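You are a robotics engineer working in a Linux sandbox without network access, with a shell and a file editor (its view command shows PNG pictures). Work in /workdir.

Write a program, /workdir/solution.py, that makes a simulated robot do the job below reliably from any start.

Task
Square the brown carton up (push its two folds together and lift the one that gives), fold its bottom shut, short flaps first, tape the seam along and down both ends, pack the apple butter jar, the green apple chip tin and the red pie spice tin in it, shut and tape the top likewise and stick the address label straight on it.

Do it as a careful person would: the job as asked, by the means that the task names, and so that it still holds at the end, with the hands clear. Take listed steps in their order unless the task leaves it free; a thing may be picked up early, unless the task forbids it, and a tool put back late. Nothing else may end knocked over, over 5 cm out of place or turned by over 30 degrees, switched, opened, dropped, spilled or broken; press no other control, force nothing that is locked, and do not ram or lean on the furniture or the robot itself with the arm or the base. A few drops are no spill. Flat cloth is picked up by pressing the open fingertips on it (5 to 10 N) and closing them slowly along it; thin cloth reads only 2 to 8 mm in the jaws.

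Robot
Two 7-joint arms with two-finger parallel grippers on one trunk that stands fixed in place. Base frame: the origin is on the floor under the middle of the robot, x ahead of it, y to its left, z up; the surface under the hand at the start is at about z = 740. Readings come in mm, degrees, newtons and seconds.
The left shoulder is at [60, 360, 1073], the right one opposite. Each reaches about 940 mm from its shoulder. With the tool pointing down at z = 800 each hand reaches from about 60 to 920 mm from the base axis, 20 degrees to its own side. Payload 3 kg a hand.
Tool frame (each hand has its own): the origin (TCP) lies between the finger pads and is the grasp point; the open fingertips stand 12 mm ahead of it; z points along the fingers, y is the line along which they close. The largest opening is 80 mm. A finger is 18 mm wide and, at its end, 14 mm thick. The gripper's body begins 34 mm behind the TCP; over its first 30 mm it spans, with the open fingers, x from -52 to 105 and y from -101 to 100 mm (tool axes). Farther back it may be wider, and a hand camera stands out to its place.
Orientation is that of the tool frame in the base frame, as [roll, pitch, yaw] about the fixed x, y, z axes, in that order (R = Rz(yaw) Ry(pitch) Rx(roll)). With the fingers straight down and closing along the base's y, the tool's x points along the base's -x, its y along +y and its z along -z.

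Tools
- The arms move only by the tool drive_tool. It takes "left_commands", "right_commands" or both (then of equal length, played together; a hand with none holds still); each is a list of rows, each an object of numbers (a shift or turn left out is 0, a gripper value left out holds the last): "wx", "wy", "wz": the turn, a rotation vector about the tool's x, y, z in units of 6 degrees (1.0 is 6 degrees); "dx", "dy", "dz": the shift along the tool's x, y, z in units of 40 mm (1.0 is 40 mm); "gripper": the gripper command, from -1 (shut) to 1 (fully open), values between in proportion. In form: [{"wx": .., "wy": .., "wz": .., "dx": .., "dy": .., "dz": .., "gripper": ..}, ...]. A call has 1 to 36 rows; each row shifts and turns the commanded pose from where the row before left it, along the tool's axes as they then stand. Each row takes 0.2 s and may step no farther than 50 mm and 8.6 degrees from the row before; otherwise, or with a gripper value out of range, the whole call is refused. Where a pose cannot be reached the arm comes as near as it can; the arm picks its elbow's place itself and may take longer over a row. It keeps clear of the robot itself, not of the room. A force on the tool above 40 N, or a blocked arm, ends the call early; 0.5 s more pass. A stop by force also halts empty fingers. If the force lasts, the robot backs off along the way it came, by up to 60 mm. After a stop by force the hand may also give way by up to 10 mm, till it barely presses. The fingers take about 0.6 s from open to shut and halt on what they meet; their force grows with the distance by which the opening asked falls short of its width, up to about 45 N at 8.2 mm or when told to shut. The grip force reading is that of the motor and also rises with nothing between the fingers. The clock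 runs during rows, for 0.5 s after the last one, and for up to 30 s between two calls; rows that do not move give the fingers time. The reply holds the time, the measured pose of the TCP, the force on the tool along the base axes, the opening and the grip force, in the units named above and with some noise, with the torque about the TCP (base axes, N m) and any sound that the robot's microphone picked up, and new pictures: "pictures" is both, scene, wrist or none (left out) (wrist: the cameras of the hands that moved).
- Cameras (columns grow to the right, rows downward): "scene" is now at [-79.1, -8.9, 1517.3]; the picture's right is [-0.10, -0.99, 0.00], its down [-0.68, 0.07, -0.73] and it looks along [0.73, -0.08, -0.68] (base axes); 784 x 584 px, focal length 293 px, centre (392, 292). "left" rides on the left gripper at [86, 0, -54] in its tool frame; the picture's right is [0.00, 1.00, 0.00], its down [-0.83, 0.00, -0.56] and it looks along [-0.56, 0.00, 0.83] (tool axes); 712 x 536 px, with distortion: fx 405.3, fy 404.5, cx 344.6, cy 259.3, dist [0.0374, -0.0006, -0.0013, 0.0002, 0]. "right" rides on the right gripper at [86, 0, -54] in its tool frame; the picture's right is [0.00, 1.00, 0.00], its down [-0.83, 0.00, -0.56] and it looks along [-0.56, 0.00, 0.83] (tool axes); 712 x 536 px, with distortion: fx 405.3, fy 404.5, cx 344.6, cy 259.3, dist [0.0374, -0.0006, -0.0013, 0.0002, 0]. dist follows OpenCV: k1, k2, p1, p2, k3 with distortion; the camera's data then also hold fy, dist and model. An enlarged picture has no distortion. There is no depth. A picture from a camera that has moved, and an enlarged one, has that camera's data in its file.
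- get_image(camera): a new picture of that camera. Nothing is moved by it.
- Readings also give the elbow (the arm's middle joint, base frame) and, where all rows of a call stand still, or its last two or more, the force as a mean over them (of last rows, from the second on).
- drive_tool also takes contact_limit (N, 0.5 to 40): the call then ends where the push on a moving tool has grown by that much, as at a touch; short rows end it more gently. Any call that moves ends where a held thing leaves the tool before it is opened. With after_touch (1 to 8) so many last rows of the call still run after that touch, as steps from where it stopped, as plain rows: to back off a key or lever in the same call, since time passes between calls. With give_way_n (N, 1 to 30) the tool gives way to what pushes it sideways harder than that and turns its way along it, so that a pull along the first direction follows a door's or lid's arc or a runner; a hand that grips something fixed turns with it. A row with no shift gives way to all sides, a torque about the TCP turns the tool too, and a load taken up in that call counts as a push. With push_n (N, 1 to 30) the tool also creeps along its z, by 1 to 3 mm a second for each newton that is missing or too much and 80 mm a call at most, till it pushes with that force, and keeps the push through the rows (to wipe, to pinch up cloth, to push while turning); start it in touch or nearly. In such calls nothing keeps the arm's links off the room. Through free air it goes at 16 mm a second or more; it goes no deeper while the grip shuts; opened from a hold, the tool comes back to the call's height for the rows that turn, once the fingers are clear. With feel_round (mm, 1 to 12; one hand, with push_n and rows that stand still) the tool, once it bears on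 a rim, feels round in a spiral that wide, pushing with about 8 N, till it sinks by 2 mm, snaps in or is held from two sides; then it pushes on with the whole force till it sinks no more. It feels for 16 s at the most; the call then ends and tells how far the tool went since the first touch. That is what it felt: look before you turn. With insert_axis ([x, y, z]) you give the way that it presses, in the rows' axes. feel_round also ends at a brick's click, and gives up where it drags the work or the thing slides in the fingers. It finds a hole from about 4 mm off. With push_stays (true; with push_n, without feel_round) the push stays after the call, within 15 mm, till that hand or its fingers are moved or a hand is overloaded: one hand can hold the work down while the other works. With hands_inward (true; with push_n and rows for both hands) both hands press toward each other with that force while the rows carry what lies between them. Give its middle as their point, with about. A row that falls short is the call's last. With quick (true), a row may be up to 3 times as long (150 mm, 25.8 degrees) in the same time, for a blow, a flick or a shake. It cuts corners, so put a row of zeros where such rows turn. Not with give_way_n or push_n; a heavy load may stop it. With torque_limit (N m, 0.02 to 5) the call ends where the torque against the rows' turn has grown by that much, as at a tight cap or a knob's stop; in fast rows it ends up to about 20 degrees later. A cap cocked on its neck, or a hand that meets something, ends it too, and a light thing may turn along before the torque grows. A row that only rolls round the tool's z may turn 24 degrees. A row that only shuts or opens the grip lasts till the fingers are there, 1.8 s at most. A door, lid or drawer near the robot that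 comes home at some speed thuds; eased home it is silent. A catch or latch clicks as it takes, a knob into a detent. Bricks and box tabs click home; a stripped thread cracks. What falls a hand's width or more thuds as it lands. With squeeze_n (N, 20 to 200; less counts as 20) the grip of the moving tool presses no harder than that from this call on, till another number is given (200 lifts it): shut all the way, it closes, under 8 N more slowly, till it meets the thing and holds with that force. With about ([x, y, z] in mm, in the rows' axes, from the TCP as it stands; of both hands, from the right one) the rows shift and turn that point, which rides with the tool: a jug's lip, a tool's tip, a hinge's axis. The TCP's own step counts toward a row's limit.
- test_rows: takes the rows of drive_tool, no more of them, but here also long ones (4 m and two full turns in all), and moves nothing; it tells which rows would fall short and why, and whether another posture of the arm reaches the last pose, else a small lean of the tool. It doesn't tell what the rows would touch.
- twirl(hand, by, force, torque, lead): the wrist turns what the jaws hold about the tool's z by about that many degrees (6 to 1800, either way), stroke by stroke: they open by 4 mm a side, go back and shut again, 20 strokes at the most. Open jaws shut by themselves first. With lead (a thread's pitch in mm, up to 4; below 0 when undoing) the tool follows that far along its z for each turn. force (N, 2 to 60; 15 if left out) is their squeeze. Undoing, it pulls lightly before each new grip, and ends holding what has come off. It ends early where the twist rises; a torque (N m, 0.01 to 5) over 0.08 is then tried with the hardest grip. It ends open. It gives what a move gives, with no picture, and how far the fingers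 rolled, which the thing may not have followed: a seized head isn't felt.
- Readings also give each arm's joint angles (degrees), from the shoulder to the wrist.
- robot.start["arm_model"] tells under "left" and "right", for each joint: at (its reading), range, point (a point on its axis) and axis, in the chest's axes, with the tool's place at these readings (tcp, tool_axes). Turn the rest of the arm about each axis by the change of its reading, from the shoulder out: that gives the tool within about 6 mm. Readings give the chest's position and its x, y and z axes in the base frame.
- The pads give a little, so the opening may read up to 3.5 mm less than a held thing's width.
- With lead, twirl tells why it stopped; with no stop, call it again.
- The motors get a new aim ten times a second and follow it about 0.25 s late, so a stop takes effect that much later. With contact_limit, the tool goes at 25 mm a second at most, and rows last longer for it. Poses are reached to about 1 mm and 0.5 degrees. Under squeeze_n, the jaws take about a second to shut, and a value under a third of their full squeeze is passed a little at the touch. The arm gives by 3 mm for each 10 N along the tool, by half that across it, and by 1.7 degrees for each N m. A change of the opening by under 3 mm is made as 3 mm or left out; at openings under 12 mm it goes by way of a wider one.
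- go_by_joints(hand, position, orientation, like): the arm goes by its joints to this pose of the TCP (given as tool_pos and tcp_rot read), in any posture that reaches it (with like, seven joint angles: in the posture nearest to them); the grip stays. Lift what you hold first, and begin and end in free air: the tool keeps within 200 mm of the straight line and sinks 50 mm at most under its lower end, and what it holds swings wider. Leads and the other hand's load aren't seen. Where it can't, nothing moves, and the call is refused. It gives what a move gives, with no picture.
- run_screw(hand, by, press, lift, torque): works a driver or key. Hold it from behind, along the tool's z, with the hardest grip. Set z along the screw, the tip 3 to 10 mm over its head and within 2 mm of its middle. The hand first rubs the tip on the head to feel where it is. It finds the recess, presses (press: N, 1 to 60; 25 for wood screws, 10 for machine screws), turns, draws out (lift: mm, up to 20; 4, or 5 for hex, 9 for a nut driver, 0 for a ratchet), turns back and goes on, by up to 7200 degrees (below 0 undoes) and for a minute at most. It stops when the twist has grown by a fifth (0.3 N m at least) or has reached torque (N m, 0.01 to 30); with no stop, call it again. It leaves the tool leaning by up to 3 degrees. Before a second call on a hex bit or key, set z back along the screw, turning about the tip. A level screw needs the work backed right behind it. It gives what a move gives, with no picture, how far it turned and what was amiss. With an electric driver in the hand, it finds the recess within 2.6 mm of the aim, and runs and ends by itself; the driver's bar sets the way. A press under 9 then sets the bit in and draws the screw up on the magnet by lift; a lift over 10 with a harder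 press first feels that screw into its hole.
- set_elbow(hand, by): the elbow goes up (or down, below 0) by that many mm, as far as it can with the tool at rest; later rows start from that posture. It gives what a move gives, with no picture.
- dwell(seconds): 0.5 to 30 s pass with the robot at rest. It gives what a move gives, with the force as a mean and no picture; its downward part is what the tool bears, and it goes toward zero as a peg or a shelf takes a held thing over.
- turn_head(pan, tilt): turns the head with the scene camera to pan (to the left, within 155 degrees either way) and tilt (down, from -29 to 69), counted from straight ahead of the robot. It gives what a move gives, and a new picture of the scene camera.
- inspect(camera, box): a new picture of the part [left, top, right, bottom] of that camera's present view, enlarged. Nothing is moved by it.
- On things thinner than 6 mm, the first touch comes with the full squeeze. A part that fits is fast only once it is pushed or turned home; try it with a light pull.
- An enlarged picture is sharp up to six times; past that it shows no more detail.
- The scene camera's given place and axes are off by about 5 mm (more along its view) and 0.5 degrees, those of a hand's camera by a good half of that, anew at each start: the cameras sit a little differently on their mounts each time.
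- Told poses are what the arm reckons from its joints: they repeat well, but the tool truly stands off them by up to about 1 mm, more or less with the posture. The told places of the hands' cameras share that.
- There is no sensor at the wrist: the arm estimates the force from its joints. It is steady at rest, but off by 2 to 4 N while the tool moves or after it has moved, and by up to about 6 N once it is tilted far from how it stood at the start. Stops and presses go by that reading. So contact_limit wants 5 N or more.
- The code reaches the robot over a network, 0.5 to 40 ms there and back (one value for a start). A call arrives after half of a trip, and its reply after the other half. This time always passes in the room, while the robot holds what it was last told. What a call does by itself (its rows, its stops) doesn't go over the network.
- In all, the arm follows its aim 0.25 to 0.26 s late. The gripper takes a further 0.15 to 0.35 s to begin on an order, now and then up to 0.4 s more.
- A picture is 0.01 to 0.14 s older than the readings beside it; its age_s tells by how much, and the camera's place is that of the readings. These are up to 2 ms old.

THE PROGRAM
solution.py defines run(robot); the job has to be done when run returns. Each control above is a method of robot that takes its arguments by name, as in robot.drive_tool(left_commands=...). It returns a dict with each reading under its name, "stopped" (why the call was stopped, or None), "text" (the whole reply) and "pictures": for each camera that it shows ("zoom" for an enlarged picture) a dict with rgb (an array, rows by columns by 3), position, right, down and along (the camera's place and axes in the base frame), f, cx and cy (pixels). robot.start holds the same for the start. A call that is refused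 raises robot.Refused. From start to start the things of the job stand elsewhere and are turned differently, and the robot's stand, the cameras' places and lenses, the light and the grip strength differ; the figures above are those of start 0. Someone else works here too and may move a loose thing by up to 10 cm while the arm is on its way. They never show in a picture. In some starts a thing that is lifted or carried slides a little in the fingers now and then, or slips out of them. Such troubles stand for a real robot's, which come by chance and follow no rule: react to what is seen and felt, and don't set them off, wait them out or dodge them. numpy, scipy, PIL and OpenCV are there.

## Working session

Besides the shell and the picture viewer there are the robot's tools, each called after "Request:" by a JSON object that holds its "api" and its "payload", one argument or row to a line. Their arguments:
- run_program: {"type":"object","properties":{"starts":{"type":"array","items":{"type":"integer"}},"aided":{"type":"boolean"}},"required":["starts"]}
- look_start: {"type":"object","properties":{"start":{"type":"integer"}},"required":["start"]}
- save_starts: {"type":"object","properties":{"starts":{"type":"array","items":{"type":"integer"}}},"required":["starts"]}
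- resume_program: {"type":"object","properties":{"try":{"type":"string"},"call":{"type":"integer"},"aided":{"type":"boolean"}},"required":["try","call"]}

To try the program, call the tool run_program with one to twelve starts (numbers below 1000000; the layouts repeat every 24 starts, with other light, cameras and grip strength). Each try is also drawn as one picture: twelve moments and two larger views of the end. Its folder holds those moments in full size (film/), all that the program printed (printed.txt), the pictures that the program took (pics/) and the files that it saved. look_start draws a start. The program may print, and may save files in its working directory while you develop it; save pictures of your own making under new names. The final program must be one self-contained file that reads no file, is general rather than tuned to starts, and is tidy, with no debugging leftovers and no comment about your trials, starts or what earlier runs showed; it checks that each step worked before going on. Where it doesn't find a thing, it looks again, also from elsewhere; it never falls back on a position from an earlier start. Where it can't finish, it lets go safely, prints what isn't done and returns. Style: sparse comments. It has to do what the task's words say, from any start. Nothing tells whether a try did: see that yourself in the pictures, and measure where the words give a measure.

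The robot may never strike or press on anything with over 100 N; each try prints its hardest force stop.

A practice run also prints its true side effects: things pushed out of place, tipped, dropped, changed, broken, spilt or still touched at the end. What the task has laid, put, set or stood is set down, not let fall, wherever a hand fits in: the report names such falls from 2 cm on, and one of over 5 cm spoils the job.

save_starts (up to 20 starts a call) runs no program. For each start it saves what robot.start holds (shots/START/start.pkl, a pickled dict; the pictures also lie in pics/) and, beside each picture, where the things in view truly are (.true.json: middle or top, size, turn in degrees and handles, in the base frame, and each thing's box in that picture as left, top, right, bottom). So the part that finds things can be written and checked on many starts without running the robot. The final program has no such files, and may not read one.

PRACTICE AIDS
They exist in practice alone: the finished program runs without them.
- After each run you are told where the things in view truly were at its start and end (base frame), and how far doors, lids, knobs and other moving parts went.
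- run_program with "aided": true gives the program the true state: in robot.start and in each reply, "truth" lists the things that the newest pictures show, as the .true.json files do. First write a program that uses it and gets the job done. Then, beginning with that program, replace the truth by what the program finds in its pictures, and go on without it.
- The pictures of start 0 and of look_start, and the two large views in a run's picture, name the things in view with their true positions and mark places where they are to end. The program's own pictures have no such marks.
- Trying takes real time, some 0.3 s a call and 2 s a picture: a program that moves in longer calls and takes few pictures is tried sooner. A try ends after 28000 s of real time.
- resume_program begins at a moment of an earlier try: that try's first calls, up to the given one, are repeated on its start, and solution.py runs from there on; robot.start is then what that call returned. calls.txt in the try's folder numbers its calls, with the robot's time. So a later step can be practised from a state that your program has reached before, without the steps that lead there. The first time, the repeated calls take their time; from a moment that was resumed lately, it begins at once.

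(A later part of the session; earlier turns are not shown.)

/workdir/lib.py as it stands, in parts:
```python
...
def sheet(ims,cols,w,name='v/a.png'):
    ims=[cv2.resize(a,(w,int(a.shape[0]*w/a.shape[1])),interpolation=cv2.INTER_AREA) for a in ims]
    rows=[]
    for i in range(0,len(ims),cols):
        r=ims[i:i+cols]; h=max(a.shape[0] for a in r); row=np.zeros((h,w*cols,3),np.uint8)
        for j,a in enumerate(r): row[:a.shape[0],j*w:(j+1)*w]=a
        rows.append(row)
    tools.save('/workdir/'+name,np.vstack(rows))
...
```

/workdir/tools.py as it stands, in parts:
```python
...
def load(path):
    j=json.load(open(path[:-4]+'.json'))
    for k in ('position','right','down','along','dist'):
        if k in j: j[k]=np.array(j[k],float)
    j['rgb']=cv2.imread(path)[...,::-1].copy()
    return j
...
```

Request:
{"api": "run_program", "payload": {
  "starts": [154,155,156,157,158,159,160,161,162,163,164,165]
}}

```text
start 154: the program ran to its end; ended at 999 s after 452 calls; force stops 0; side effects: none; picture: runs/087_start154/film.png
truly, at the start (base frame, mm): brown carton middle [628.0, 76.0, 742.0], turned -72.0 degrees; apple butter jar middle [694.0, 418.0, 773.0], turned -8.0 degrees; brown carton inside top [585.0, 63.0, 813.0], turned -72.0 degrees; green apple chip tin middle [684.0, 279.0, 775.0], turned 80.0 degrees; red pie spice tin middle [550.0, 255.0, 767.0], turned -96.0 degrees; address label middle [689.0, -266.0, 815.0], turned -108.0 degrees; brown carton back bottom flap middle [589.0, -83.0, 751.0], turned to 0.0 degrees (shut 90.0, open 0.0); brown carton back wall middle [671.0, -57.0, 751.0], turned to 178.0 degrees (shut 90.0, open 0.0); label feeder middle [713.0, -274.0, 777.0], turned -108.0 degrees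; brown carton front bottom flap middle [546.0, 50.0, 742.0], turned to 0.0 degrees (shut 90.0, open 0.0); brown carton back top flap middle [753.0, -30.0, 751.0], turned to 0.0 degrees (shut 90.0, open 0.0); brown carton left bottom flap middle [540.0, 80.0, 748.0], turned to 0.0 degrees (shut 90.0, open 0.0); brown carton left top flap middle [697.0, 130.0, 748.0], turned to 0.0 degrees (shut 90.0, open 0.0); brown carton left wall middle [619.0, 105.0, 748.0], turned to 2.0 degrees (shut 90.0, open 0.0)
truly, at the end (base frame, mm): brown carton middle [607.0, -59.0, 792.0], turned -179.0 degrees; address label middle [601.0, -16.0, 845.0], turned -89.0 degrees; red tape gun middle [717.0, -474.0, 769.0], turned 21.0 degrees; label feeder middle [713.0, -274.0, 777.0], turned -108.0 degrees
truly, parts that move: brown carton back bottom flap turns from 90 (shut) to 0 (open) degrees: 0 at the start, -15.7 to 90.3 on the way, 90 at the end; brown carton back wall turns from 90 (shut) to 0 (open) degrees: 178 at the start, 45 to 178 on the way, 90.1 at the end; brown carton front bottom flap turns from 90 (shut) to 0 (open) degrees: 0 at the start, -0.6 to 90.3 on the way, 90 at the end; brown carton back top flap turns from 90 (shut) to 0 (open) degrees: 0 at the start, -96 to 90.3 on the way, 90.3 at the end; brown carton left bottom flap turns from 90 (shut) to 0 (open) degrees: 0 at the start, 0 to 112.2 on the way, 89.7 at the end; brown carton left top flap turns from 90 (shut) to 0 (open) degrees: 0 at the start, -9.1 to 107 on the way, 89.9 at the end; brown carton left wall turns from 90 (shut) to 0 (open) degrees: 2 at the start, 2 to 135 on the way, 89.9 at the end; brown carton right bottom flap turns from 90 (shut) to 0 (open) degrees: -0 at the start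, -0 to 112.1 on the way, 89.7 at the end
The carton is packed, taped and labelled.

start 155: the program ran to its end; ended at 997 s after 456 calls; force stops 0; side effects: none; picture: runs/087_start155/film.png
truly, at the start (base frame, mm): brown carton middle [587.0, 50.0, 742.0], turned -84.0 degrees; apple butter jar middle [793.0, 208.0, 773.0], turned 122.0 degrees; brown carton inside top [543.0, 45.0, 813.0], turned -84.0 degrees; green apple chip tin middle [754.0, 305.0, 775.0], turned 105.0 degrees; red pie spice tin middle [669.0, 246.0, 767.0], turned -88.0 degrees; address label middle [593.0, -270.0, 815.0], turned -93.0 degrees; label feeder middle [619.0, -271.0, 777.0], turned -93.0 degrees; brown carton back wall middle [602.0, -89.0, 751.0], turned to 178.0 degrees (shut 90.0, open 0.0); brown carton back bottom flap middle [516.0, -98.0, 751.0], turned to 0.0 degrees (shut 90.0, open 0.0); brown carton back top flap middle [687.0, -81.0, 751.0], turned to 0.0 degrees (shut 90.0, open 0.0); brown carton left bottom flap middle [502.0, 71.0, 748.0], turned to 0.0 degrees (shut 90.0, open 0.0); brown carton left wall middle [584.0, 80.0, 748.0], turned to 2.0 degrees (shut 90.0, open 0.0); brown carton front bottom flap middle [501.0, 41.0, 742.0], turned to 0.0 degrees (shut 90.0, open 0.0); brown carton front top flap middle [673.0, 59.0, 742.0], turned to 0.0 degrees (shut 90.0, open 0.0); brown carton left top flap middle [666.0, 88.0, 748.0], turned to 0.0 degrees (shut 90.0, open 0.0); red tape gun middle [724.0, -464.0, 769.0], turned 13.0 degrees
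truly, at the end (base frame, mm): brown carton middle [609.0, -59.0, 792.0], turned -179.0 degrees; address label middle [607.0, -17.0, 845.0], turned -89.0 degrees; label feeder middle [619.0, -271.0, 777.0], turned -93.0 degrees; red tape gun middle [725.0, -467.0, 769.0], turned 13.0 degrees
truly, parts that move: brown carton back wall turns from 90 (shut) to 0 (open) degrees: 178 at the start, 45 to 178 on the way, 90.2 at the end; brown carton back bottom flap turns from 90 (shut) to 0 (open) degrees: 0 at the start, -14.6 to 90.3 on the way, 90 at the end; brown carton back top flap turns from 90 (shut) to 0 (open) degrees: 0 at the start, -98.3 to 90.3 on the way, 90.3 at the end; brown carton left bottom flap turns from 90 (shut) to 0 (open) degrees: 0 at the start, 0 to 109.8 on the way, 89.7 at the end; brown carton left wall turns from 90 (shut) to 0 (open) degrees: 2 at the start, 2 to 135 on the way, 89.8 at the end; brown carton front bottom flap turns from 90 (shut) to 0 (open) degrees: 0 at the start, -0.2 to 90.3 on the way, 90 at the end; brown carton front top flap turns from 90 (shut) to 0 (open) degrees: 0 at the start, -96.4 to 90.3 on the way, 90.3 at the end; brown carton left top flap turns from 90 (shut) to 0 (open) degrees: 0 at the start, -8.5 to 108 on the way, 89.9 at the end
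The carton is packed, taped and labelled.

start 156: the program ran to its end; ended at 246 s after 157 calls; force stops 0; side effects: none; picture: runs/087_start156/film.png
truly, at the start (base frame, mm): brown carton middle [638.0, -40.0, 742.0], turned -92.0 degrees; apple butter jar middle [512.0, 133.0, 773.0], turned 94.0 degrees; brown carton inside top [593.0, -39.0, 813.0], turned -92.0 degrees; green apple chip tin middle [830.0, 49.0, 775.0], turned -126.0 degrees; red pie spice tin middle [670.0, 158.0, 767.0], turned -140.0 degrees; address label middle [621.0, -350.0, 815.0], turned -117.0 degrees; brown carton back bottom flap middle [548.0, -178.0, 751.0], turned to 0.0 degrees (shut 90.0, open 0.0); label feeder middle [644.0, -362.0, 777.0], turned -117.0 degrees; brown carton back wall middle [634.0, -180.0, 751.0], turned to 178.0 degrees (shut 90.0, open 0.0); brown carton back top flap middle [720.0, -183.0, 751.0], turned to 0.0 degrees (shut 90.0, open 0.0); brown carton front bottom flap middle [551.0, -38.0, 742.0], turned to 0.0 degrees (shut 90.0, open 0.0); brown carton left bottom flap middle [556.0, -8.0, 748.0], turned to 0.0 degrees (shut 90.0, open 0.0); brown carton left wall middle [638.0, -10.0, 748.0], turned to 2.0 degrees (shut 90.0, open 0.0); brown carton left top flap middle [721.0, -13.0, 748.0], turned to 0.0 degrees (shut 90.0, open 0.0); brown carton front top flap middle [724.0, -43.0, 742.0], turned to 0.0 degrees (shut 90.0, open 0.0); red tape gun middle [740.0, -526.0, 769.0], turned -8.0 degrees
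truly, at the end (base frame, mm): brown carton middle [638.0, -40.0, 742.0], turned -92.0 degrees; apple butter jar middle [704.0, 376.0, 773.0], turned 94.0 degrees; brown carton inside top [593.0, -39.0, 813.0], turned -92.0 degrees; green apple chip tin middle [506.0, 380.0, 775.0], turned -171.0 degrees; red pie spice tin middle [606.0, 375.0, 767.0], turned 175.0 degrees; address label middle [621.0, -350.0, 815.0], turned -117.0 degrees; label feeder middle [644.0, -362.0, 777.0], turned -117.0 degrees; brown carton right bottom flap middle [551.0, -208.0, 744.0], turned to -0.0 degrees (shut 90.0, open 0.0); brown carton back bottom flap middle [548.0, -178.0, 751.0], turned to 0.0 degrees (shut 90.0, open 0.0); red tape gun middle [740.0, -526.0, 769.0], turned -8.0 degrees; brown carton right wall middle [633.0, -211.0, 744.0], turned to 2.0 degrees (shut 90.0, open 0.0); brown carton back wall middle [634.0, -180.0, 751.0], turned to 178.0 degrees (shut 90.0, open 0.0)
truly, parts that move: brown carton back bottom flap turns from 90 (shut) to 0 (open) degrees: 0 at the start, 0 to 0 on the way, 0 at the end; brown carton back wall turns from 90 (shut) to 0 (open) degrees: 178 at the start, 178 to 178 on the way, 178 at the end; brown carton back top flap turns from 90 (shut) to 0 (open) degrees: 0 at the start, 0 to 0 on the way, 0 at the end; brown carton front bottom flap turns from 90 (shut) to 0 (open) degrees: 0 at the start, 0 to 0 on the way, 0 at the end; brown carton left bottom flap turns from 90 (shut) to 0 (open) degrees: 0 at the start, 0 to 0 on the way, 0 at the end; brown carton left wall turns from 90 (shut) to 0 (open) degrees: 2 at the start, 2 to 2 on the way, 2 at the end; brown carton left top flap turns from 90 (shut) to 0 (open) degrees: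 0 at the start, 0 to 0 on the way, 0 at the end; brown carton front top flap turns from 90 (shut) to 0 (open) degrees: 0 at the start, 0 to 0 on the way, 0 at the end
Trying again: the apple butter jar is not where it was
Trying again: the apple butter jar is not to be seen
Trying again: the apple butter jar is not to be seen
Trying again: the apple butter jar is not to be seen
Trying again: the apple butter jar is not to be seen
Stopped: the apple butter jar is not to be seen. Not done: making room, squaring the carton up, standing it bottom up, folding the bottom shut, taping the bottom, tipping the carton on end, standing it upright, spreading the top flaps, packing the apple butter jar, packing the green apple chip tin, packing the red pie spice tin, raising the top flaps, folding the top shut, taping the top, sticking the label on, pressing the label down, putting the tape gun back.

start 157: the program ran to its end; ended at 1037 s after 473 calls; force stops 0; side effects: none; picture: runs/087_start157/film.png
truly, at the start (base frame, mm): brown carton middle [658.0, 21.0, 742.0], turned -103.0 degrees; apple butter jar middle [680.0, 215.0, 773.0], turned -89.0 degrees; brown carton inside top [615.0, 31.0, 813.0], turned -103.0 degrees; green apple chip tin middle [592.0, 303.0, 775.0], turned -70.0 degrees; red pie spice tin middle [771.0, 303.0, 767.0], turned -12.0 degrees; address label middle [627.0, -298.0, 815.0], turned -109.0 degrees; brown carton back wall middle [627.0, -116.0, 751.0], turned to 178.0 degrees (shut 90.0, open 0.0); label feeder middle [652.0, -307.0, 777.0], turned -109.0 degrees; brown carton back top flap middle [711.0, -135.0, 751.0], turned to 0.0 degrees (shut 90.0, open 0.0); brown carton back bottom flap middle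 [543.0, -96.0, 751.0], turned to 0.0 degrees (shut 90.0, open 0.0); brown carton front top flap middle [742.0, 1.0, 742.0], turned to 0.0 degrees (shut 90.0, open 0.0); brown carton front bottom flap middle [574.0, 40.0, 742.0], turned to 0.0 degrees (shut 90.0, open 0.0); brown carton left wall middle [665.0, 50.0, 748.0], turned to 2.0 degrees (shut 90.0, open 0.0); brown carton left top flap middle [745.0, 32.0, 748.0], turned to 0.0 degrees (shut 90.0, open 0.0); brown carton left bottom flap middle [584.0, 68.0, 748.0], turned to 0.0 degrees (shut 90.0, open 0.0); red tape gun middle [707.0, -522.0, 769.0], turned 31.0 degrees
truly, at the end (base frame, mm): brown carton middle [602.0, -62.0, 792.0], turned -176.0 degrees; address label middle [600.0, -19.0, 845.0], turned -87.0 degrees; label feeder middle [652.0, -307.0, 777.0], turned -109.0 degrees; red tape gun middle [709.0, -524.0, 769.0], turned 31.0 degrees
truly, parts that move: brown carton back wall turns from 90 (shut) to 0 (open) degrees: 178 at the start, 45 to 178 on the way, 90.2 at the end; brown carton back top flap turns from 90 (shut) to 0 (open) degrees: 0 at the start, -98.4 to 90.3 on the way, 90.3 at the end; brown carton back bottom flap turns from 90 (shut) to 0 (open) degrees: 0 at the start, -12.1 to 90.3 on the way, 90 at the end; brown carton front top flap turns from 90 (shut) to 0 (open) degrees: 0 at the start, -97.1 to 90.3 on the way, 90.3 at the end; brown carton front bottom flap turns from 90 (shut) to 0 (open) degrees: 0 at the start, -0.1 to 90.3 on the way, 90 at the end; brown carton left wall turns from 90 (shut) to 0 (open) degrees: 2 at the start, 2 to 135 on the way, 89.8 at the end; brown carton left top flap turns from 90 (shut) to 0 (open) degrees: 0 at the start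, -7.1 to 106.7 on the way, 89.9 at the end; brown carton left bottom flap turns from 90 (shut) to 0 (open) degrees: 0 at the start, 0 to 110.1 on the way, 89.7 at the end
Trying again: the fold does not give
The carton is packed, taped and labelled.

start 158: the program ran to its end; ended at 1009 s after 451 calls; force stops 0; side effects: none; picture: runs/087_start158/film.png
truly, at the start (base frame, mm): brown carton middle [629.0, 117.0, 742.0], turned -88.0 degrees; apple butter jar middle [591.0, 453.0, 773.0], turned -112.0 degrees; brown carton inside top [585.0, 115.0, 813.0], turned -88.0 degrees; green apple chip tin middle [558.0, 290.0, 775.0], turned -75.0 degrees; red pie spice tin middle [730.0, 287.0, 767.0], turned 134.0 degrees; address label middle [541.0, -214.0, 815.0], turned -95.0 degrees; label feeder middle [567.0, -217.0, 777.0], turned -95.0 degrees; brown carton back wall middle [634.0, -23.0, 751.0], turned to 178.0 degrees (shut 90.0, open 0.0); brown carton back top flap middle [720.0, -20.0, 751.0], turned to 0.0 degrees (shut 90.0, open 0.0); brown carton left bottom flap middle [546.0, 144.0, 748.0], turned to 0.0 degrees (shut 90.0, open 0.0); brown carton back bottom flap middle [548.0, -26.0, 751.0], turned to 0.0 degrees (shut 90.0, open 0.0); brown carton front bottom flap middle [543.0, 114.0, 742.0], turned to 0.0 degrees (shut 90.0, open 0.0); brown carton left wall middle [628.0, 147.0, 748.0], turned to 2.0 degrees (shut 90.0, open 0.0); brown carton left top flap middle [711.0, 150.0, 748.0], turned to 0.0 degrees (shut 90.0, open 0.0); brown carton front top flap middle [715.0, 120.0, 742.0], turned to 0.0 degrees (shut 90.0, open 0.0); leaflet middle [955.0, 70.0, 873.0], turned -95.0 degrees
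truly, at the end (base frame, mm): brown carton middle [607.0, -56.0, 792.0], turned -179.0 degrees; address label middle [604.0, -11.0, 845.0], turned -89.0 degrees; label feeder middle [567.0, -217.0, 777.0], turned -95.0 degrees
truly, parts that move: brown carton back wall turns from 90 (shut) to 0 (open) degrees: 178 at the start, 45 to 178 on the way, 90.1 at the end; brown carton back top flap turns from 90 (shut) to 0 (open) degrees: 0 at the start, -97.1 to 90.3 on the way, 90.3 at the end; brown carton left bottom flap turns from 90 (shut) to 0 (open) degrees: 0 at the start, 0 to 112.7 on the way, 89.7 at the end; brown carton back bottom flap turns from 90 (shut) to 0 (open) degrees: 0 at the start, -15.3 to 90.3 on the way, 90 at the end; brown carton front bottom flap turns from 90 (shut) to 0 (open) degrees: 0 at the start, -0.5 to 90.3 on the way, 90 at the end; brown carton left wall turns from 90 (shut) to 0 (open) degrees: 2 at the start, 2 to 135 on the way, 89.9 at the end; brown carton left top flap turns from 90 (shut) to 0 (open) degrees: 0 at the start, -9.2 to 107.5 on the way, 89.9 at the end; brown carton front top flap turns from 90 (shut) to 0 (open) degrees: 0 at the start, -97.6 to 90.3 on the way, 90.3 at the end
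The carton is packed, taped and labelled.

start 159: the program ran to its end; ended at 1020 s after 463 calls; force stops 0; side effects: none; picture: runs/087_start159/film.png
truly, at the start (base frame, mm): brown carton middle [666.0, -47.0, 742.0], turned -100.0 degrees; apple butter jar middle [575.0, 115.0, 773.0], turned 104.0 degrees; brown carton inside top [622.0, -39.0, 813.0], turned -100.0 degrees; green apple chip tin middle [836.0, 120.0, 775.0], turned -22.0 degrees; red pie spice tin middle [704.0, 114.0, 767.0], turned -105.0 degrees; address label middle [592.0, -377.0, 815.0], turned -98.0 degrees; brown carton back bottom flap middle [556.0, -169.0, 751.0], turned to 0.0 degrees (shut 90.0, open 0.0); brown carton back wall middle [641.0, -185.0, 751.0], turned to 178.0 degrees (shut 90.0, open 0.0); label feeder middle [618.0, -381.0, 777.0], turned -98.0 degrees; brown carton back top flap middle [726.0, -200.0, 751.0], turned to 0.0 degrees (shut 90.0, open 0.0); brown carton left bottom flap middle [591.0, -3.0, 748.0], turned to 0.0 degrees (shut 90.0, open 0.0); brown carton front bottom flap middle [581.0, -32.0, 742.0], turned to 0.0 degrees (shut 90.0, open 0.0); brown carton left wall middle [672.0, -18.0, 748.0], turned to 2.0 degrees (shut 90.0, open 0.0); brown carton front top flap middle [751.0, -63.0, 742.0], turned to 0.0 degrees (shut 90.0, open 0.0); brown carton left top flap middle [753.0, -32.0, 748.0], turned to 0.0 degrees (shut 90.0, open 0.0)
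truly, at the end (base frame, mm): brown carton middle [609.0, -60.0, 792.0], turned -178.0 degrees; address label middle [608.0, -18.0, 845.0], turned -88.0 degrees; label feeder middle [618.0, -381.0, 777.0], turned -98.0 degrees
truly, parts that move: brown carton back bottom flap turns from 90 (shut) to 0 (open) degrees: 0 at the start, -15.5 to 90.3 on the way, 90 at the end; brown carton back wall turns from 90 (shut) to 0 (open) degrees: 178 at the start, 45 to 178 on the way, 90.2 at the end; brown carton back top flap turns from 90 (shut) to 0 (open) degrees: 0 at the start, -97.6 to 90.3 on the way, 90.3 at the end; brown carton left bottom flap turns from 90 (shut) to 0 (open) degrees: 0 at the start, 0 to 112.8 on the way, 89.7 at the end; brown carton front bottom flap turns from 90 (shut) to 0 (open) degrees: 0 at the start, -0.1 to 90.3 on the way, 90 at the end; brown carton left wall turns from 90 (shut) to 0 (open) degrees: 2 at the start, 2 to 135 on the way, 89.8 at the end; brown carton front top flap turns from 90 (shut) to 0 (open) degrees: 0 at the start, -96.5 to 90.3 on the way, 90.3 at the end; brown carton left top flap turns from 90 (shut) to 0 (open) degrees: 0 at the start, -9.3 to 106.9 on the way, 89.9 at the end
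The carton is packed, taped and labelled.

start 160: the program ran to its end; ended at 1031 s after 462 calls; force stops 0; side effects: none; picture: runs/087_start160/film.png
truly, at the start (base frame, mm): brown carton middle [711.0, 101.0, 742.0], turned -84.0 degrees; apple butter jar middle [846.0, 228.0, 773.0], turned -155.0 degrees; brown carton inside top [667.0, 97.0, 813.0], turned -84.0 degrees; green apple chip tin middle [938.0, 204.0, 775.0], turned -84.0 degrees; red pie spice tin middle [683.0, 299.0, 767.0], turned -57.0 degrees; address label middle [699.0, -250.0, 815.0], turned -91.0 degrees; label feeder middle [725.0, -251.0, 777.0], turned -91.0 degrees; brown carton back bottom flap middle [641.0, -47.0, 751.0], turned to 0.0 degrees (shut 90.0, open 0.0); brown carton back wall middle [727.0, -38.0, 751.0], turned to 178.0 degrees (shut 90.0, open 0.0); brown carton back top flap middle [812.0, -28.0, 751.0], turned to 0.0 degrees (shut 90.0, open 0.0); brown carton front bottom flap middle [626.0, 92.0, 742.0], turned to 0.0 degrees (shut 90.0, open 0.0); brown carton left bottom flap middle [626.0, 123.0, 748.0], turned to 0.0 degrees (shut 90.0, open 0.0); brown carton left wall middle [708.0, 131.0, 748.0], turned to 2.0 degrees (shut 90.0, open 0.0); brown carton front top flap middle [797.0, 111.0, 742.0], turned to 0.0 degrees (shut 90.0, open 0.0); brown carton left top flap middle [790.0, 140.0, 748.0], turned to 0.0 degrees (shut 90.0, open 0.0); red tape gun middle [756.0, -458.0, 769.0], turned -3.0 degrees
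truly, at the end (base frame, mm): brown carton middle [641.0, -83.0, 792.0], turned 177.0 degrees; address label middle [639.0, -39.0, 845.0], turned -93.0 degrees; red tape gun middle [755.0, -463.0, 769.0], turned -3.0 degrees; label feeder middle [725.0, -251.0, 777.0], turned -91.0 degrees
truly, parts that move: brown carton back bottom flap turns from 90 (shut) to 0 (open) degrees: 0 at the start, -12.2 to 90.3 on the way, 90 at the end; brown carton back wall turns from 90 (shut) to 0 (open) degrees: 178 at the start, 45 to 178 on the way, 90.1 at the end; brown carton back top flap turns from 90 (shut) to 0 (open) degrees: 0 at the start, -94.7 to 90.1 on the way, 90.1 at the end; brown carton front bottom flap turns from 90 (shut) to 0 (open) degrees: 0 at the start, -0.6 to 90.3 on the way, 90 at the end; brown carton left bottom flap turns from 90 (shut) to 0 (open) degrees: 0 at the start, 0 to 111.6 on the way, 89.7 at the end; brown carton left wall turns from 90 (shut) to 0 (open) degrees: 2 at the start, 2 to 135 on the way, 89.9 at the end; brown carton front top flap turns from 90 (shut) to 0 (open) degrees: 0 at the start, -96.2 to 90.1 on the way, 90 at the end; brown carton left top flap turns from 90 (shut) to 0 (open) degrees: 0 at the start, -12 to 107.8 on the way, 89.7 at the end
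Trying again: the apple butter jar is not where it was
The carton is packed, taped and labelled.

start 161: the program ran to its end; ended at 982 s after 449 calls; force stops 0; side effects: none; picture: runs/087_start161/film.png
truly, at the start (base frame, mm): brown carton middle [636.0, -3.0, 742.0], turned -76.0 degrees; apple butter jar middle [648.0, 185.0, 773.0], turned -136.0 degrees; brown carton inside top [593.0, -13.0, 813.0], turned -76.0 degrees; green apple chip tin middle [756.0, 235.0, 775.0], turned 78.0 degrees; red pie spice tin middle [729.0, 315.0, 767.0], turned 129.0 degrees; address label middle [574.0, -333.0, 815.0], turned -79.0 degrees; brown carton back wall middle [669.0, -139.0, 751.0], turned to 178.0 degrees (shut 90.0, open 0.0); brown carton back bottom flap middle [586.0, -159.0, 751.0], turned to 0.0 degrees (shut 90.0, open 0.0); label feeder middle [600.0, -328.0, 777.0], turned -79.0 degrees; brown carton back top flap middle [753.0, -118.0, 751.0], turned to 0.0 degrees (shut 90.0, open 0.0); brown carton front bottom flap middle [553.0, -23.0, 742.0], turned to 0.0 degrees (shut 90.0, open 0.0); brown carton left wall middle [629.0, 27.0, 748.0], turned to 2.0 degrees (shut 90.0, open 0.0); brown carton left bottom flap middle [549.0, 7.0, 748.0], turned to 0.0 degrees (shut 90.0, open 0.0); brown carton front top flap middle [720.0, 18.0, 742.0], turned to 0.0 degrees (shut 90.0, open 0.0); brown carton left top flap middle [709.0, 46.0, 748.0], turned to 0.0 degrees (shut 90.0, open 0.0); leaflet middle [981.0, -76.0, 873.0], turned -110.0 degrees
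truly, at the end (base frame, mm): brown carton middle [610.0, -63.0, 792.0], turned -179.0 degrees; address label middle [604.0, -19.0, 845.0], turned -89.0 degrees; label feeder middle [600.0, -328.0, 777.0], turned -79.0 degrees; red tape gun middle [714.0, -517.0, 769.0], turned 6.0 degrees
truly, parts that move: brown carton back wall turns from 90 (shut) to 0 (open) degrees: 178 at the start, 45 to 178 on the way, 90.2 at the end; brown carton back bottom flap turns from 90 (shut) to 0 (open) degrees: 0 at the start, -14.8 to 90.3 on the way, 90 at the end; brown carton back top flap turns from 90 (shut) to 0 (open) degrees: 0 at the start, -96.5 to 90.1 on the way, 90 at the end; brown carton front bottom flap turns from 90 (shut) to 0 (open) degrees: 0 at the start, -0.1 to 90.3 on the way, 90 at the end; brown carton left wall turns from 90 (shut) to 0 (open) degrees: 2 at the start, 2 to 135 on the way, 89.8 at the end; brown carton left bottom flap turns from 90 (shut) to 0 (open) degrees: 0 at the start, 0 to 110.6 on the way, 89.7 at the end; brown carton front top flap turns from 90 (shut) to 0 (open) degrees: 0 at the start, -97.2 to 90.3 on the way, 90 at the end; brown carton left top flap turns from 90 (shut) to 0 (open) degrees: 0 at the start, -8.9 to 109.5 on the way, 89.7 at the end
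The carton is packed, taped and labelled.

start 162: the program ran to its end; ended at 1017 s after 470 calls; force stops 0; side effects: none; picture: runs/087_start162/film.png
truly, at the start (base frame, mm): brown carton middle [653.0, 60.0, 742.0], turned -101.0 degrees; apple butter jar middle [633.0, 248.0, 773.0], turned 1.0 degrees; brown carton inside top [609.0, 69.0, 813.0], turned -101.0 degrees; green apple chip tin middle [718.0, 233.0, 775.0], turned -60.0 degrees; red pie spice tin middle [753.0, 317.0, 767.0], turned 108.0 degrees; address label middle [566.0, -320.0, 815.0], turned -101.0 degrees; brown carton left bottom flap middle [578.0, 105.0, 748.0], turned to 0.0 degrees (shut 90.0, open 0.0); brown carton front bottom flap middle [568.0, 77.0, 742.0], turned to 0.0 degrees (shut 90.0, open 0.0); brown carton left wall middle [659.0, 90.0, 748.0], turned to 2.0 degrees (shut 90.0, open 0.0); brown carton back wall middle [627.0, -77.0, 751.0], turned to 178.0 degrees (shut 90.0, open 0.0); label feeder middle [592.0, -325.0, 777.0], turned -101.0 degrees; brown carton back top flap middle [712.0, -93.0, 751.0], turned to 0.0 degrees (shut 90.0, open 0.0); brown carton back bottom flap middle [542.0, -61.0, 751.0], turned to 0.0 degrees (shut 90.0, open 0.0); brown carton left top flap middle [740.0, 75.0, 748.0], turned to 0.0 degrees (shut 90.0, open 0.0); brown carton front top flap middle [738.0, 44.0, 742.0], turned to 0.0 degrees (shut 90.0, open 0.0)
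truly, at the end (base frame, mm): brown carton middle [611.0, -55.0, 792.0], turned -179.0 degrees; address label middle [609.0, -13.0, 845.0], turned -89.0 degrees; label feeder middle [592.0, -325.0, 777.0], turned -101.0 degrees
truly, parts that move: brown carton left bottom flap turns from 90 (shut) to 0 (open) degrees: 0 at the start, 0 to 111.6 on the way, 89.7 at the end; brown carton front bottom flap turns from 90 (shut) to 0 (open) degrees: 0 at the start, 0 to 90.3 on the way, 90 at the end; brown carton left wall turns from 90 (shut) to 0 (open) degrees: 2 at the start, 2 to 135 on the way, 89.9 at the end; brown carton back wall turns from 90 (shut) to 0 (open) degrees: 178 at the start, 45 to 178 on the way, 90.1 at the end; brown carton back top flap turns from 90 (shut) to 0 (open) degrees: 0 at the start, -96.5 to 90.3 on the way, 90.3 at the end; brown carton back bottom flap turns from 90 (shut) to 0 (open) degrees: 0 at the start, -16.1 to 90.3 on the way, 90 at the end; brown carton left top flap turns from 90 (shut) to 0 (open) degrees: 0 at the start, -10.5 to 107.1 on the way, 89.9 at the end; brown carton front top flap turns from 90 (shut) to 0 (open) degrees: 0 at the start, -98.6 to 90.3 on the way, 90.3 at the end
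Trying again: stopped in row 6 (left hand): the held thing left the tool; the commanded pose is now the measured one
The carton is packed, taped and labelled.

start 163: the program ran to its end; ended at 1052 s after 492 calls; force stops 0; side effects: none; picture: runs/087_start163/film.png
truly, at the start (base frame, mm): brown carton middle [669.0, -2.0, 742.0], turned -99.0 degrees; apple butter jar middle [646.0, 189.0, 773.0], turned -124.0 degrees; brown carton inside top [625.0, 5.0, 813.0], turned -99.0 degrees; green apple chip tin middle [734.0, 291.0, 775.0], turned 37.0 degrees; red pie spice tin middle [800.0, 183.0, 767.0], turned -45.0 degrees; address label middle [673.0, -333.0, 815.0], turned -75.0 degrees; brown carton back bottom flap middle [562.0, -127.0, 751.0], turned to 0.0 degrees (shut 90.0, open 0.0); brown carton back wall middle [647.0, -140.0, 751.0], turned to 178.0 degrees (shut 90.0, open 0.0); label feeder middle [698.0, -326.0, 777.0], turned -75.0 degrees; brown carton back top flap middle [733.0, -153.0, 751.0], turned to 0.0 degrees (shut 90.0, open 0.0); brown carton front bottom flap middle [584.0, 12.0, 742.0], turned to 0.0 degrees (shut 90.0, open 0.0); brown carton left bottom flap middle [592.0, 41.0, 748.0], turned to 0.0 degrees (shut 90.0, open 0.0); brown carton left wall middle [674.0, 28.0, 748.0], turned to 2.0 degrees (shut 90.0, open 0.0); brown carton front top flap middle [754.0, -15.0, 742.0], turned to 0.0 degrees (shut 90.0, open 0.0); brown carton left top flap middle [755.0, 15.0, 748.0], turned to 0.0 degrees (shut 90.0, open 0.0); red tape gun middle [702.0, -503.0, 769.0], turned -11.0 degrees
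truly, at the end (base frame, mm): brown carton middle [611.0, -58.0, 792.0], turned -179.0 degrees; address label middle [609.0, -14.0, 845.0], turned -89.0 degrees; label feeder middle [698.0, -326.0, 777.0], turned -75.0 degrees; red tape gun middle [701.0, -509.0, 769.0], turned -11.0 degrees
truly, parts that move: brown carton back bottom flap turns from 90 (shut) to 0 (open) degrees: 0 at the start, -15.4 to 90.3 on the way, 90 at the end; brown carton back wall turns from 90 (shut) to 0 (open) degrees: 178 at the start, 45 to 178 on the way, 90.1 at the end; brown carton back top flap turns from 90 (shut) to 0 (open) degrees: 0 at the start, -95.9 to 90.1 on the way, 90.1 at the end; brown carton front bottom flap turns from 90 (shut) to 0 (open) degrees: 0 at the start, 0 to 90.3 on the way, 90 at the end; brown carton left bottom flap turns from 90 (shut) to 0 (open) degrees: 0 at the start, 0 to 111.1 on the way, 89.7 at the end; brown carton left wall turns from 90 (shut) to 0 (open) degrees: 2 at the start, 2 to 135 on the way, 89.9 at the end; brown carton front top flap turns from 90 (shut) to 0 (open) degrees: 0 at the start, -97.4 to 90.3 on the way, 90 at the end; brown carton left top flap turns from 90 (shut) to 0 (open) degrees: 0 at the start, -9.1 to 107.9 on the way, 89.7 at the end
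Trying again: stopped in row 7 (right hand): the held thing left the tool; the commanded pose is now the measured one
The carton is packed, taped and labelled.

start 164: the program ran to its end; ended at 1016 s after 455 calls; force stops 0; side effects: none; picture: runs/087_start164/film.png
truly, at the start (base frame, mm): brown carton middle [708.0, 52.0, 742.0], turned -86.0 degrees; apple butter jar middle [609.0, 210.0, 773.0], turned 110.0 degrees; brown carton inside top [663.0, 49.0, 813.0], turned -86.0 degrees; green apple chip tin middle [803.0, 371.0, 775.0], turned -131.0 degrees; red pie spice tin middle [904.0, 62.0, 767.0], turned -176.0 degrees; address label middle [774.0, -282.0, 815.0], turned -71.0 degrees; brown carton right bottom flap middle [637.0, -123.0, 744.0], turned to -0.0 degrees (shut 90.0, open 0.0); brown carton back bottom flap middle [631.0, -94.0, 751.0], turned to 0.0 degrees (shut 90.0, open 0.0); brown carton back wall middle [717.0, -88.0, 751.0], turned to 178.0 degrees (shut 90.0, open 0.0); label feeder middle [799.0, -274.0, 777.0], turned -71.0 degrees; brown carton front bottom flap middle [622.0, 46.0, 742.0], turned to 0.0 degrees (shut 90.0, open 0.0); brown carton back top flap middle [804.0, -82.0, 751.0], turned to 0.0 degrees (shut 90.0, open 0.0); brown carton left bottom flap middle [623.0, 76.0, 748.0], turned to 0.0 degrees (shut 90.0, open 0.0); red tape gun middle [777.0, -448.0, 769.0], turned -3.0 degrees; brown carton left wall middle [706.0, 82.0, 748.0], turned to 2.0 degrees (shut 90.0, open 0.0); brown carton front top flap middle [794.0, 58.0, 742.0], turned to 0.0 degrees (shut 90.0, open 0.0)
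truly, at the end (base frame, mm): brown carton middle [643.0, -90.0, 792.0], turned 177.0 degrees; address label middle [642.0, -45.0, 845.0], turned -92.0 degrees
truly, parts that move: brown carton right bottom flap turns from 90 (shut) to 0 (open) degrees: -0 at the start, -0 to 111.2 on the way, 89.7 at the end; brown carton back bottom flap turns from 90 (shut) to 0 (open) degrees: 0 at the start, -15 to 90.3 on the way, 90 at the end; brown carton back wall turns from 90 (shut) to 0 (open) degrees: 178 at the start, 45 to 178 on the way, 90.1 at the end; brown carton front bottom flap turns from 90 (shut) to 0 (open) degrees: 0 at the start, 0 to 90.3 on the way, 90 at the end; brown carton back top flap turns from 90 (shut) to 0 (open) degrees: 0 at the start, -97.7 to 90.1 on the way, 90 at the end; brown carton left bottom flap turns from 90 (shut) to 0 (open) degrees: 0 at the start, 0 to 110.9 on the way, 89.7 at the end; brown carton left wall turns from 90 (shut) to 0 (open) degrees: 2 at the start, 2 to 135 on the way, 89.9 at the end; brown carton front top flap turns from 90 (shut) to 0 (open) degrees: 0 at the start, -95.7 to 90.1 on the way, 90 at the end
The carton is packed, taped and labelled.

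start 165: the program ran to its end; ended at 171 s after 130 calls; force stops 0; side effects: none; picture: runs/087_start165/film.png
truly, at the start (base frame, mm): brown carton middle [723.0, 56.0, 742.0], turned -106.0 degrees; apple butter jar middle [641.0, 225.0, 773.0], turned 57.0 degrees; brown carton inside top [680.0, 69.0, 813.0], turned -106.0 degrees; green apple chip tin middle [636.0, 363.0, 775.0], turned -135.0 degrees; red pie spice tin middle [826.0, 273.0, 767.0], turned 46.0 degrees; address label middle [706.0, -255.0, 815.0], turned -115.0 degrees; label feeder middle [729.0, -266.0, 777.0], turned -115.0 degrees; brown carton right bottom flap middle [596.0, -84.0, 744.0], turned to -0.0 degrees (shut 90.0, open 0.0); brown carton right wall middle [675.0, -107.0, 744.0], turned to 2.0 degrees (shut 90.0, open 0.0); brown carton back bottom flap middle [600.0, -54.0, 751.0], turned to 0.0 degrees (shut 90.0, open 0.0); brown carton back wall middle [683.0, -78.0, 751.0], turned to 178.0 degrees (shut 90.0, open 0.0); brown carton back top flap middle [766.0, -102.0, 751.0], turned to 0.0 degrees (shut 90.0, open 0.0); brown carton left bottom flap middle [652.0, 108.0, 748.0], turned to 0.0 degrees (shut 90.0, open 0.0); brown carton front bottom flap middle [640.0, 80.0, 742.0], turned to 0.0 degrees (shut 90.0, open 0.0); brown carton left wall middle [731.0, 85.0, 748.0], turned to 2.0 degrees (shut 90.0, open 0.0); brown carton front top flap middle [805.0, 32.0, 742.0], turned to 0.0 degrees (shut 90.0, open 0.0)
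truly, at the end (base frame, mm): brown carton middle [723.0, 56.0, 742.0], turned -106.0 degrees; apple butter jar middle [641.0, 225.0, 773.0], turned 57.0 degrees; brown carton inside top [680.0, 69.0, 813.0], turned -106.0 degrees; green apple chip tin middle [605.0, 453.0, 775.0], turned -135.0 degrees; red pie spice tin middle [709.0, 457.0, 767.0], turned 85.0 degrees; address label middle [706.0, -255.0, 815.0], turned -115.0 degrees; label feeder middle [729.0, -266.0, 777.0], turned -115.0 degrees
truly, parts that move: brown carton right bottom flap turns from 90 (shut) to 0 (open) degrees: -0 at the start, -0 to -0 on the way, -0 at the end; brown carton right wall turns from 90 (shut) to 0 (open) degrees: 2 at the start, 2 to 2 on the way, 2 at the end; brown carton back bottom flap turns from 90 (shut) to 0 (open) degrees: 0 at the start, 0 to 0 on the way, 0 at the end; brown carton back wall turns from 90 (shut) to 0 (open) degrees: 178 at the start, 178 to 178 on the way, 178 at the end; brown carton back top flap turns from 90 (shut) to 0 (open) degrees: 0 at the start, 0 to 0 on the way, 0 at the end; brown carton left bottom flap turns from 90 (shut) to 0 (open) degrees: 0 at the start, 0 to 0 on the way, 0 at the end; brown carton front bottom flap turns from 90 (shut) to 0 (open) degrees: 0 at the start, 0 to 0 on the way, 0 at the end; brown carton left wall turns from 90 (shut) to 0 (open) degrees: 2 at the start, 2 to 2 on the way, 2 at the end
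Trying again: the apple butter jar is not where it was
Trying again: the apple butter jar is not where it was
Trying again: the apple butter jar is not where it was
Trying again: the apple butter jar is not where it was
Trying again: the apple butter jar is not where it was
Stopped: the apple butter jar is not where it was. Not done: making room, squaring the carton up, standing it bottom up, folding the bottom shut, taping the bottom, tipping the carton on end, standing it upright, spreading the top flaps, packing the apple butter jar, packing the green apple chip tin, packing the red pie spice tin, raising the top flaps, folding the top shut, taping the top, sticking the label on, pressing the label down, putting the tape gun back.
```

```bash
cd /workdir && cat lib.py && ls runs/087_start165 runs/087_start165/pics | head -80 && tail -40 runs/087_start165/calls.txt | cut -c1-160
```

```text
import glob, json, os, sys, time, pickle
for f in sorted(glob.glob('/workdir/src/[a-y]_*.py')): exec(compile(open(f).read(), f, 'exec'))
import tools
np.set_printoptions(precision=1, suppress=True, linewidth=200)
def draw(view, solids, img=None, col=(0,255,255)):
    img = np.clip(view.rgb,0,255).astype(np.uint8) if img is None else img
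    for s in solids:
        h = cv2.convexHull(view.project(s).astype(np.float32))
        cv2.polylines(img, [np.round(h*16).astype(np.int32)], True, col, 1, cv2.LINE_AA, 4)
    return img
def show(view, colour, solids, reach=4, k=2, tone=False):
    t=view.tone(colour); o=Outline(view,t,solids,reach); uv=o.points(np.vstack(solids))
    img=(np.dstack([t]*3)*200 if tone else np.clip(view.rgb,0,255)).astype(np.uint8)
    img=cv2.resize(img,None,fx=k,fy=k,interpolation=cv2.INTER_LINEAR)
    for a,b,keep in zip(uv,o.edge,o.keep):
        if keep:
            cv2.circle(img,tuple(((a+.5)*k).astype(int)),1,(0,255,255),-1); cv2.circle(img,tuple(((b+.5)*k).astype(int)),1,(255,0,0),-1)
    lo=np.maximum(uv.min(0)-25,0).astype(int)*k; hi=(uv.max(0)+25).astype(int)*k
    return img[lo[1]:hi[1],lo[0]:hi[0]]
def sheet(ims,cols,w,name='v/a.png'):
    ims=[cv2.resize(a,(w,int(a.shape[0]*w/a.shape[1])),interpolation=cv2.INTER_AREA) for a in ims]
    rows=[]
    for i in range(0,len(ims),cols):
        r=ims[i:i+cols]; h=max(a.shape[0] for a in r); row=np.zeros((h,w*cols,3),np.uint8)
        for j,a in enumerate(r): row[:a.shape[0],j*w:(j+1)*w]=a
        rows.append(row)
    tools.save('/workdir/'+name,np.vstack(rows))
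def true_things(i):
    T={}
    for f in glob.glob(f'/workdir/shots/{i%24}/pics/*.true.json'):
        for t in json.load(open(f))['things']: T[t['name']]=t
    return T
def true_flat(i):
    T=true_things(i)
    if 'brown carton' in T: c=T['brown carton']; return V(*(V(*c['centre'])+70*heading(c['yaw']))[:2],c['yaw'])
    c=T['brown carton inside']; y=c['yaw']; p=V(*c.get('centre',c.get('top')))+45*heading(y+90)+70*heading(y); return V(p[0],p[1],y)
def pics(d,kind): return [tools.load(f) for f in sorted(glob.glob(f'/workdir/{d}/pics/*_{kind}.png')) if not os.path.basename(f).startswith('000')]
def state(run, stage='look'): return json.load(open(glob.glob(f'/workdir/runs/{run}/state_{stage}.json')[0]))
def view_of(run, name):
    cam = name.split('_')[1]; cam = 'scene' if cam == 'zoom' else cam
    L = Lens(6, .6); g, e = state(run)['lenses'][cam]; L.grey, L.error = V(*g), V(*e)
    return View(tools.load(f'/workdir/runs/{run}/pics/{name}.png'), L)
import re
def shots(run):
    """[(log line index, picture name)] for every picture the program took, and the log lines"""
    L = open(f'/workdir/runs/{run}/log.txt').read().split('\n')
    idx = [i for i, l in enumerate(L) if re.match(r'\d+ \[[\d.]+\] (get_i|inspe|turn_)', l)]
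    names = sorted((os.path.basename(f)[:-4] for f in glob.glob(f'/workdir/runs/{run}/pics/*.png') if not os.path.basename(f).startswith('000')), key=lambda s: int(s.split('_')[0]))
    assert len(idx) == len(names), (len(idx), len(names))
    return list(zip(idx, names)), L
def nums(s): return V(*map(float, re.findall(r'-?\d+\.?\d*', s)))
class FakeJob(Job):
    def __init__(self, box, bottom_up): self.box, self.bottom_up = V(*box), bottom_up
runs/087_start165:
calls.txt
film
film.png
pics
printed.txt
solution.py

runs/087_start165/pics:
000_left.json
000_left.png
000_right.json
000_right.png
000_scene.json
000_scene.png
002_scene.json
002_scene.png
003_zoom.json
003_zoom.png
005_left.json
005_left.png
008_left.json
008_left.png
012_right.json
012_right.png
014_right.json
014_right.png
017_zoom.json
017_zoom.png
018_zoom.json
018_zoom.png
019_zoom.json
019_zoom.png
020_zoom.json
020_zoom.png
022_left.json
022_left.png
025_zoom.json
025_zoom.png
026_zoom.json
026_zoom.png
027_zoom.json
027_zoom.png
028_zoom.json
028_zoom.png
030_left.json
030_left.png
033_zoom.json
033_zoom.png
034_zoom.json
034_zoom.png
037_left.json
037_left.png
048_zoom.json
048_zoom.png
049_zoom.json
049_zoom.png
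051_left.json
051_left.png
054_left.json
054_left.png
056_zoom.json
056_zoom.png
057_zoom.json
057_zoom.png
061_left.json
061_left.png
072_zoom.json
072_zoom.png
073_zoom.json
073_zoom.png
075_left.json
075_left.png
078_zoom.json
078_zoom.png
079_zoom.json
079_zoom.png
082_left.json
082_left.png
086_zoom.json
91 121.3 s drive_tool
92 121.3 s get_image
93 123.1 s drive_tool
94 126.2 s drive_tool
95 126.2 s inspect
96 127.3 s inspect
97 129.4 s drive_tool
98 129.5 s get_image
99 131.3 s drive_tool
100 131.3 s inspect
101 131.5 s inspect
102 134.3 s drive_tool
103 135.6 s drive_tool
104 135.7 s get_image
105 137.4 s drive_tool
106 140.5 s drive_tool
107 140.5 s inspect
108 142.1 s inspect
109 144.3 s drive_tool
110 144.3 s get_image
111 146.1 s drive_tool
112 146.1 s inspect
113 146.3 s inspect
114 149.4 s drive_tool
115 150.8 s drive_tool
116 150.8 s get_image
117 152.5 s drive_tool
118 155.6 s drive_tool
119 155.6 s inspect
120 157.2 s inspect
121 159.3 s drive_tool
122 159.3 s get_image
123 161.2 s drive_tool
124 161.2 s inspect
125 161.3 s inspect
126 164.4 s drive_tool
127 165.7 s drive_tool
128 165.7 s get_image
129 167.4 s drive_tool
130 170.6 s drive_tool
```

```bash
cd /workdir && cat t14.py; cat mkstate.py; ls runs/087_start156/pics | grep png | tr '\n' ' '; grep -n "get_image\|inspect" runs/087_start156/calls.txt | cut -c1-120 | head -50
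```

```text
from lib import *
def survey(run, k=0):
    L={'scene': Lens(6, 0.6), 'left': Lens(3, 0.35), 'right': Lens(3, 0.35)}
    fs=[f for f in sorted(glob.glob(f'runs/{run}/pics/*.png'), key=lambda f:int(os.path.basename(f).split('_')[0])) if not os.path.basename(f).startswith('000')][6*k:6*k+6]
    vs=[View(tools.load(f), L[{'zoom':'scene'}.get(f[:-4].split('_')[-1], f[:-4].split('_')[-1])]) for f in fs]
    wide=vs[0]; table=find_table(wide); place=find_flat_carton(wide,table)
    around = Plan((table.front + 10, place[0] + 200), (place[1] - 350, place[1] + 350), TABLE, 8).points
    vs[2].learn_grey(around.reshape(-1,3)); vs[4].learn_grey(around.reshape(-1,3))
    return L,vs,table,place
if __name__=='__main__':
    L,vs,table,place=survey('079_start121')
    print(place,true_flat(121),table.front,table.left,[l.grey for l in L.values()])
    p,share=fit(flat_carton, place, vs[1:], 'card', (28, 14, 6, 3, 2, 2), list(L.values()))
    print(p,share,[l.error for l in L.values()])
    for v in vs[1:]:
        o=Outline(v,v.tone('card'),flat_carton(p),2); m=o.misfit(np.vstack(flat_carton(p)))
        print(o.count,o.keep.sum(),(abs(m)<1.2+.7/o.scale).sum())
    sheet([show(v,'card',flat_carton(p),2,tone=True) for v in vs[1:]],3,520)
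from t14 import *
def mkstate(run, call, stage, box, gun, label, goods={}, bottom_up=False, flaps=SHUT, name=None):
    L,vs,table,place=survey(run)
    fit(flat_carton, place, vs[1:], 'card', (28, 14, 6, 3, 2, 2), list(L.values()))
    table=find_table(vs[0]); label=V(*label)
    feeder_side = feeder(label)[0][:, 1].max()
    free_to = table.front + 380 if table.leaflet is None else table.leaflet[:, 0].min()
    x = max(table.front + 90, min(610, free_to - 225)); flat = V(x, max(40, feeder_side + 305), -90)
    y, azimuth = (np.interp(x, (525, 610, 645), values) for values in ((80, 10, -15), (10, 1, -3)))
    work = V(x, max(y, feeder_side + 130), azimuth)
    d=dict(lenses={k:(l.grey.tolist(),l.error.tolist()) for k,l in L.items()}, table=[float(table.front),float(table.left),None if table.leaflet is None else table.leaflet.tolist()],
      goods=goods, site=[work.tolist(),flat.tolist(),float(max(flat[1]+335,place[1]+250))], call=call, stage=stage, bottom_up=bottom_up, flaps=list(map(float,flaps)), packed={}, box=list(box), gun=list(gun), gun_home=list(gun), label=label.tolist())
    f=f'runs/{run}/state_{name or stage}.json'; json.dump(d,open(f,'w')); print(f)
000_left.png 000_right.png 000_scene.png 002_scene.png 003_zoom.png 005_left.png 008_left.png 012_right.png 014_right.png 017_zoom.png 018_zoom.png 019_zoom.png 020_zoom.png 022_left.png 025_left.png 027_left.png 030_zoom.png 031_zoom.png 032_zoom.png 033_zoom.png 035_left.png 038_left.png 040_left.png 043_zoom.png 044_zoom.png 048_left.png 061_zoom.png 062_zoom.png 064_left.png 067_left.png 069_left.png 072_zoom.png 073_zoom.png 076_left.png 087_zoom.png 088_zoom.png 090_left.png 092_left.png 095_left.png 097_zoom.png 098_zoom.png 102_left.png 105_zoom.png 106_zoom.png 109_left.png 111_left.png 114_left.png 116_zoom.png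 117_zoom.png 121_left.png 130_zoom.png 131_zoom.png 134_left.png 136_left.png 138_left.png 142_zoom.png 143_zoom.png 145_left.png 147_left.png 150_left.png 153_zoom.png 154_zoom.png 156_left.png 159_left.png 161_left.png 164_zoom.png 165_zoom.png 168_left.png 170_left.png 172_left.png 176_zoom.png 177_zoom.png 179_left.png 181_left.png 183_left.png 3:3 4.1 s inspect
5:5 8.1 s get_image
7:7 11.1 s get_image
10:10 17.3 s get_image
12:12 20.3 s get_image
14:14 23.4 s inspect
15:15 23.6 s inspect
16:16 23.8 s inspect
17:17 24.8 s inspect
19:19 26.6 s get_image
21:21 29.3 s get_image
23:23 32.7 s get_image
25:25 36.0 s inspect
26:26 36.2 s inspect
27:27 36.4 s inspect
28:28 37.4 s inspect
30:30 39.2 s get_image
32:32 41.9 s get_image
34:34 45.2 s get_image
36:36 48.5 s inspect
37:37 48.7 s inspect
40:40 54.3 s get_image
50:50 80.1 s inspect
51:51 81.2 s inspect
53:53 83.1 s get_image
55:55 85.7 s get_image
57:57 89.2 s get_image
59:59 92.5 s inspect
60:60 92.7 s inspect
63:63 97.3 s get_image
71:71 113.6 s inspect
72:72 114.7 s inspect
74:74 116.6 s get_image
76:76 119.2 s get_image
78:78 122.7 s get_image
80:80 126.2 s inspect
81:81 126.4 s inspect
84:84 131.0 s get_image
87:87 136.1 s inspect
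88:88 137.2 s inspect
90:90 139.1 s get_image
92:92 141.8 s get_image
94:94 145.3 s get_image
96:96 148.6 s inspect
97:97 148.8 s inspect
100:100 153.4 s get_image
108:108 170.0 s inspect
109:109 171.5 s inspect
111:111 173.3 s get_image
113:113 176.3 s get_image
```

```bash
cd /workdir && cat > t12.py <<'E'
from t14 import *
ims=[]
for run,names in (('087_start165',['019_zoom','022_left','082_left']),('087_start156',['019_zoom','027_left','102_left'])):
    for n in names:
        ims.append(tools.load(f'runs/{run}/pics/{n}.png')['rgb'])
sheet(ims,3,600)
E
python3 t12.py; ls runs/087_start165/pics | grep png | tr '\n' ' '
```

```text
000_left.png 000_right.png 000_scene.png 002_scene.png 003_zoom.png 005_left.png 008_left.png 012_right.png 014_right.png 017_zoom.png 018_zoom.png 019_zoom.png 020_zoom.png 022_left.png 025_zoom.png 026_zoom.png 027_zoom.png 028_zoom.png 030_left.png 033_zoom.png 034_zoom.png 037_left.png 048_zoom.png 049_zoom.png 051_left.png 054_left.png 056_zoom.png 057_zoom.png 061_left.png 072_zoom.png 073_zoom.png 075_left.png 078_zoom.png 079_zoom.png 082_left.png 086_zoom.png 087_zoom.png 090_left.png 092_zoom.png 093_zoom.png 097_left.png 100_zoom.png 101_zoom.png 104_left.png 106_zoom.png 107_zoom.png 111_left.png 114_zoom.png 115_zoom.png 118_left.png 120_zoom.png 121_zoom.png 125_left.png 128_zoom.png 129_zoom.png 132_left.png 134_zoom.png 135_zoom.png 139_left.png 142_zoom.png 143_zoom.png 146_left.png 148_zoom.png 149_zoom.png 152_left.png 
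```

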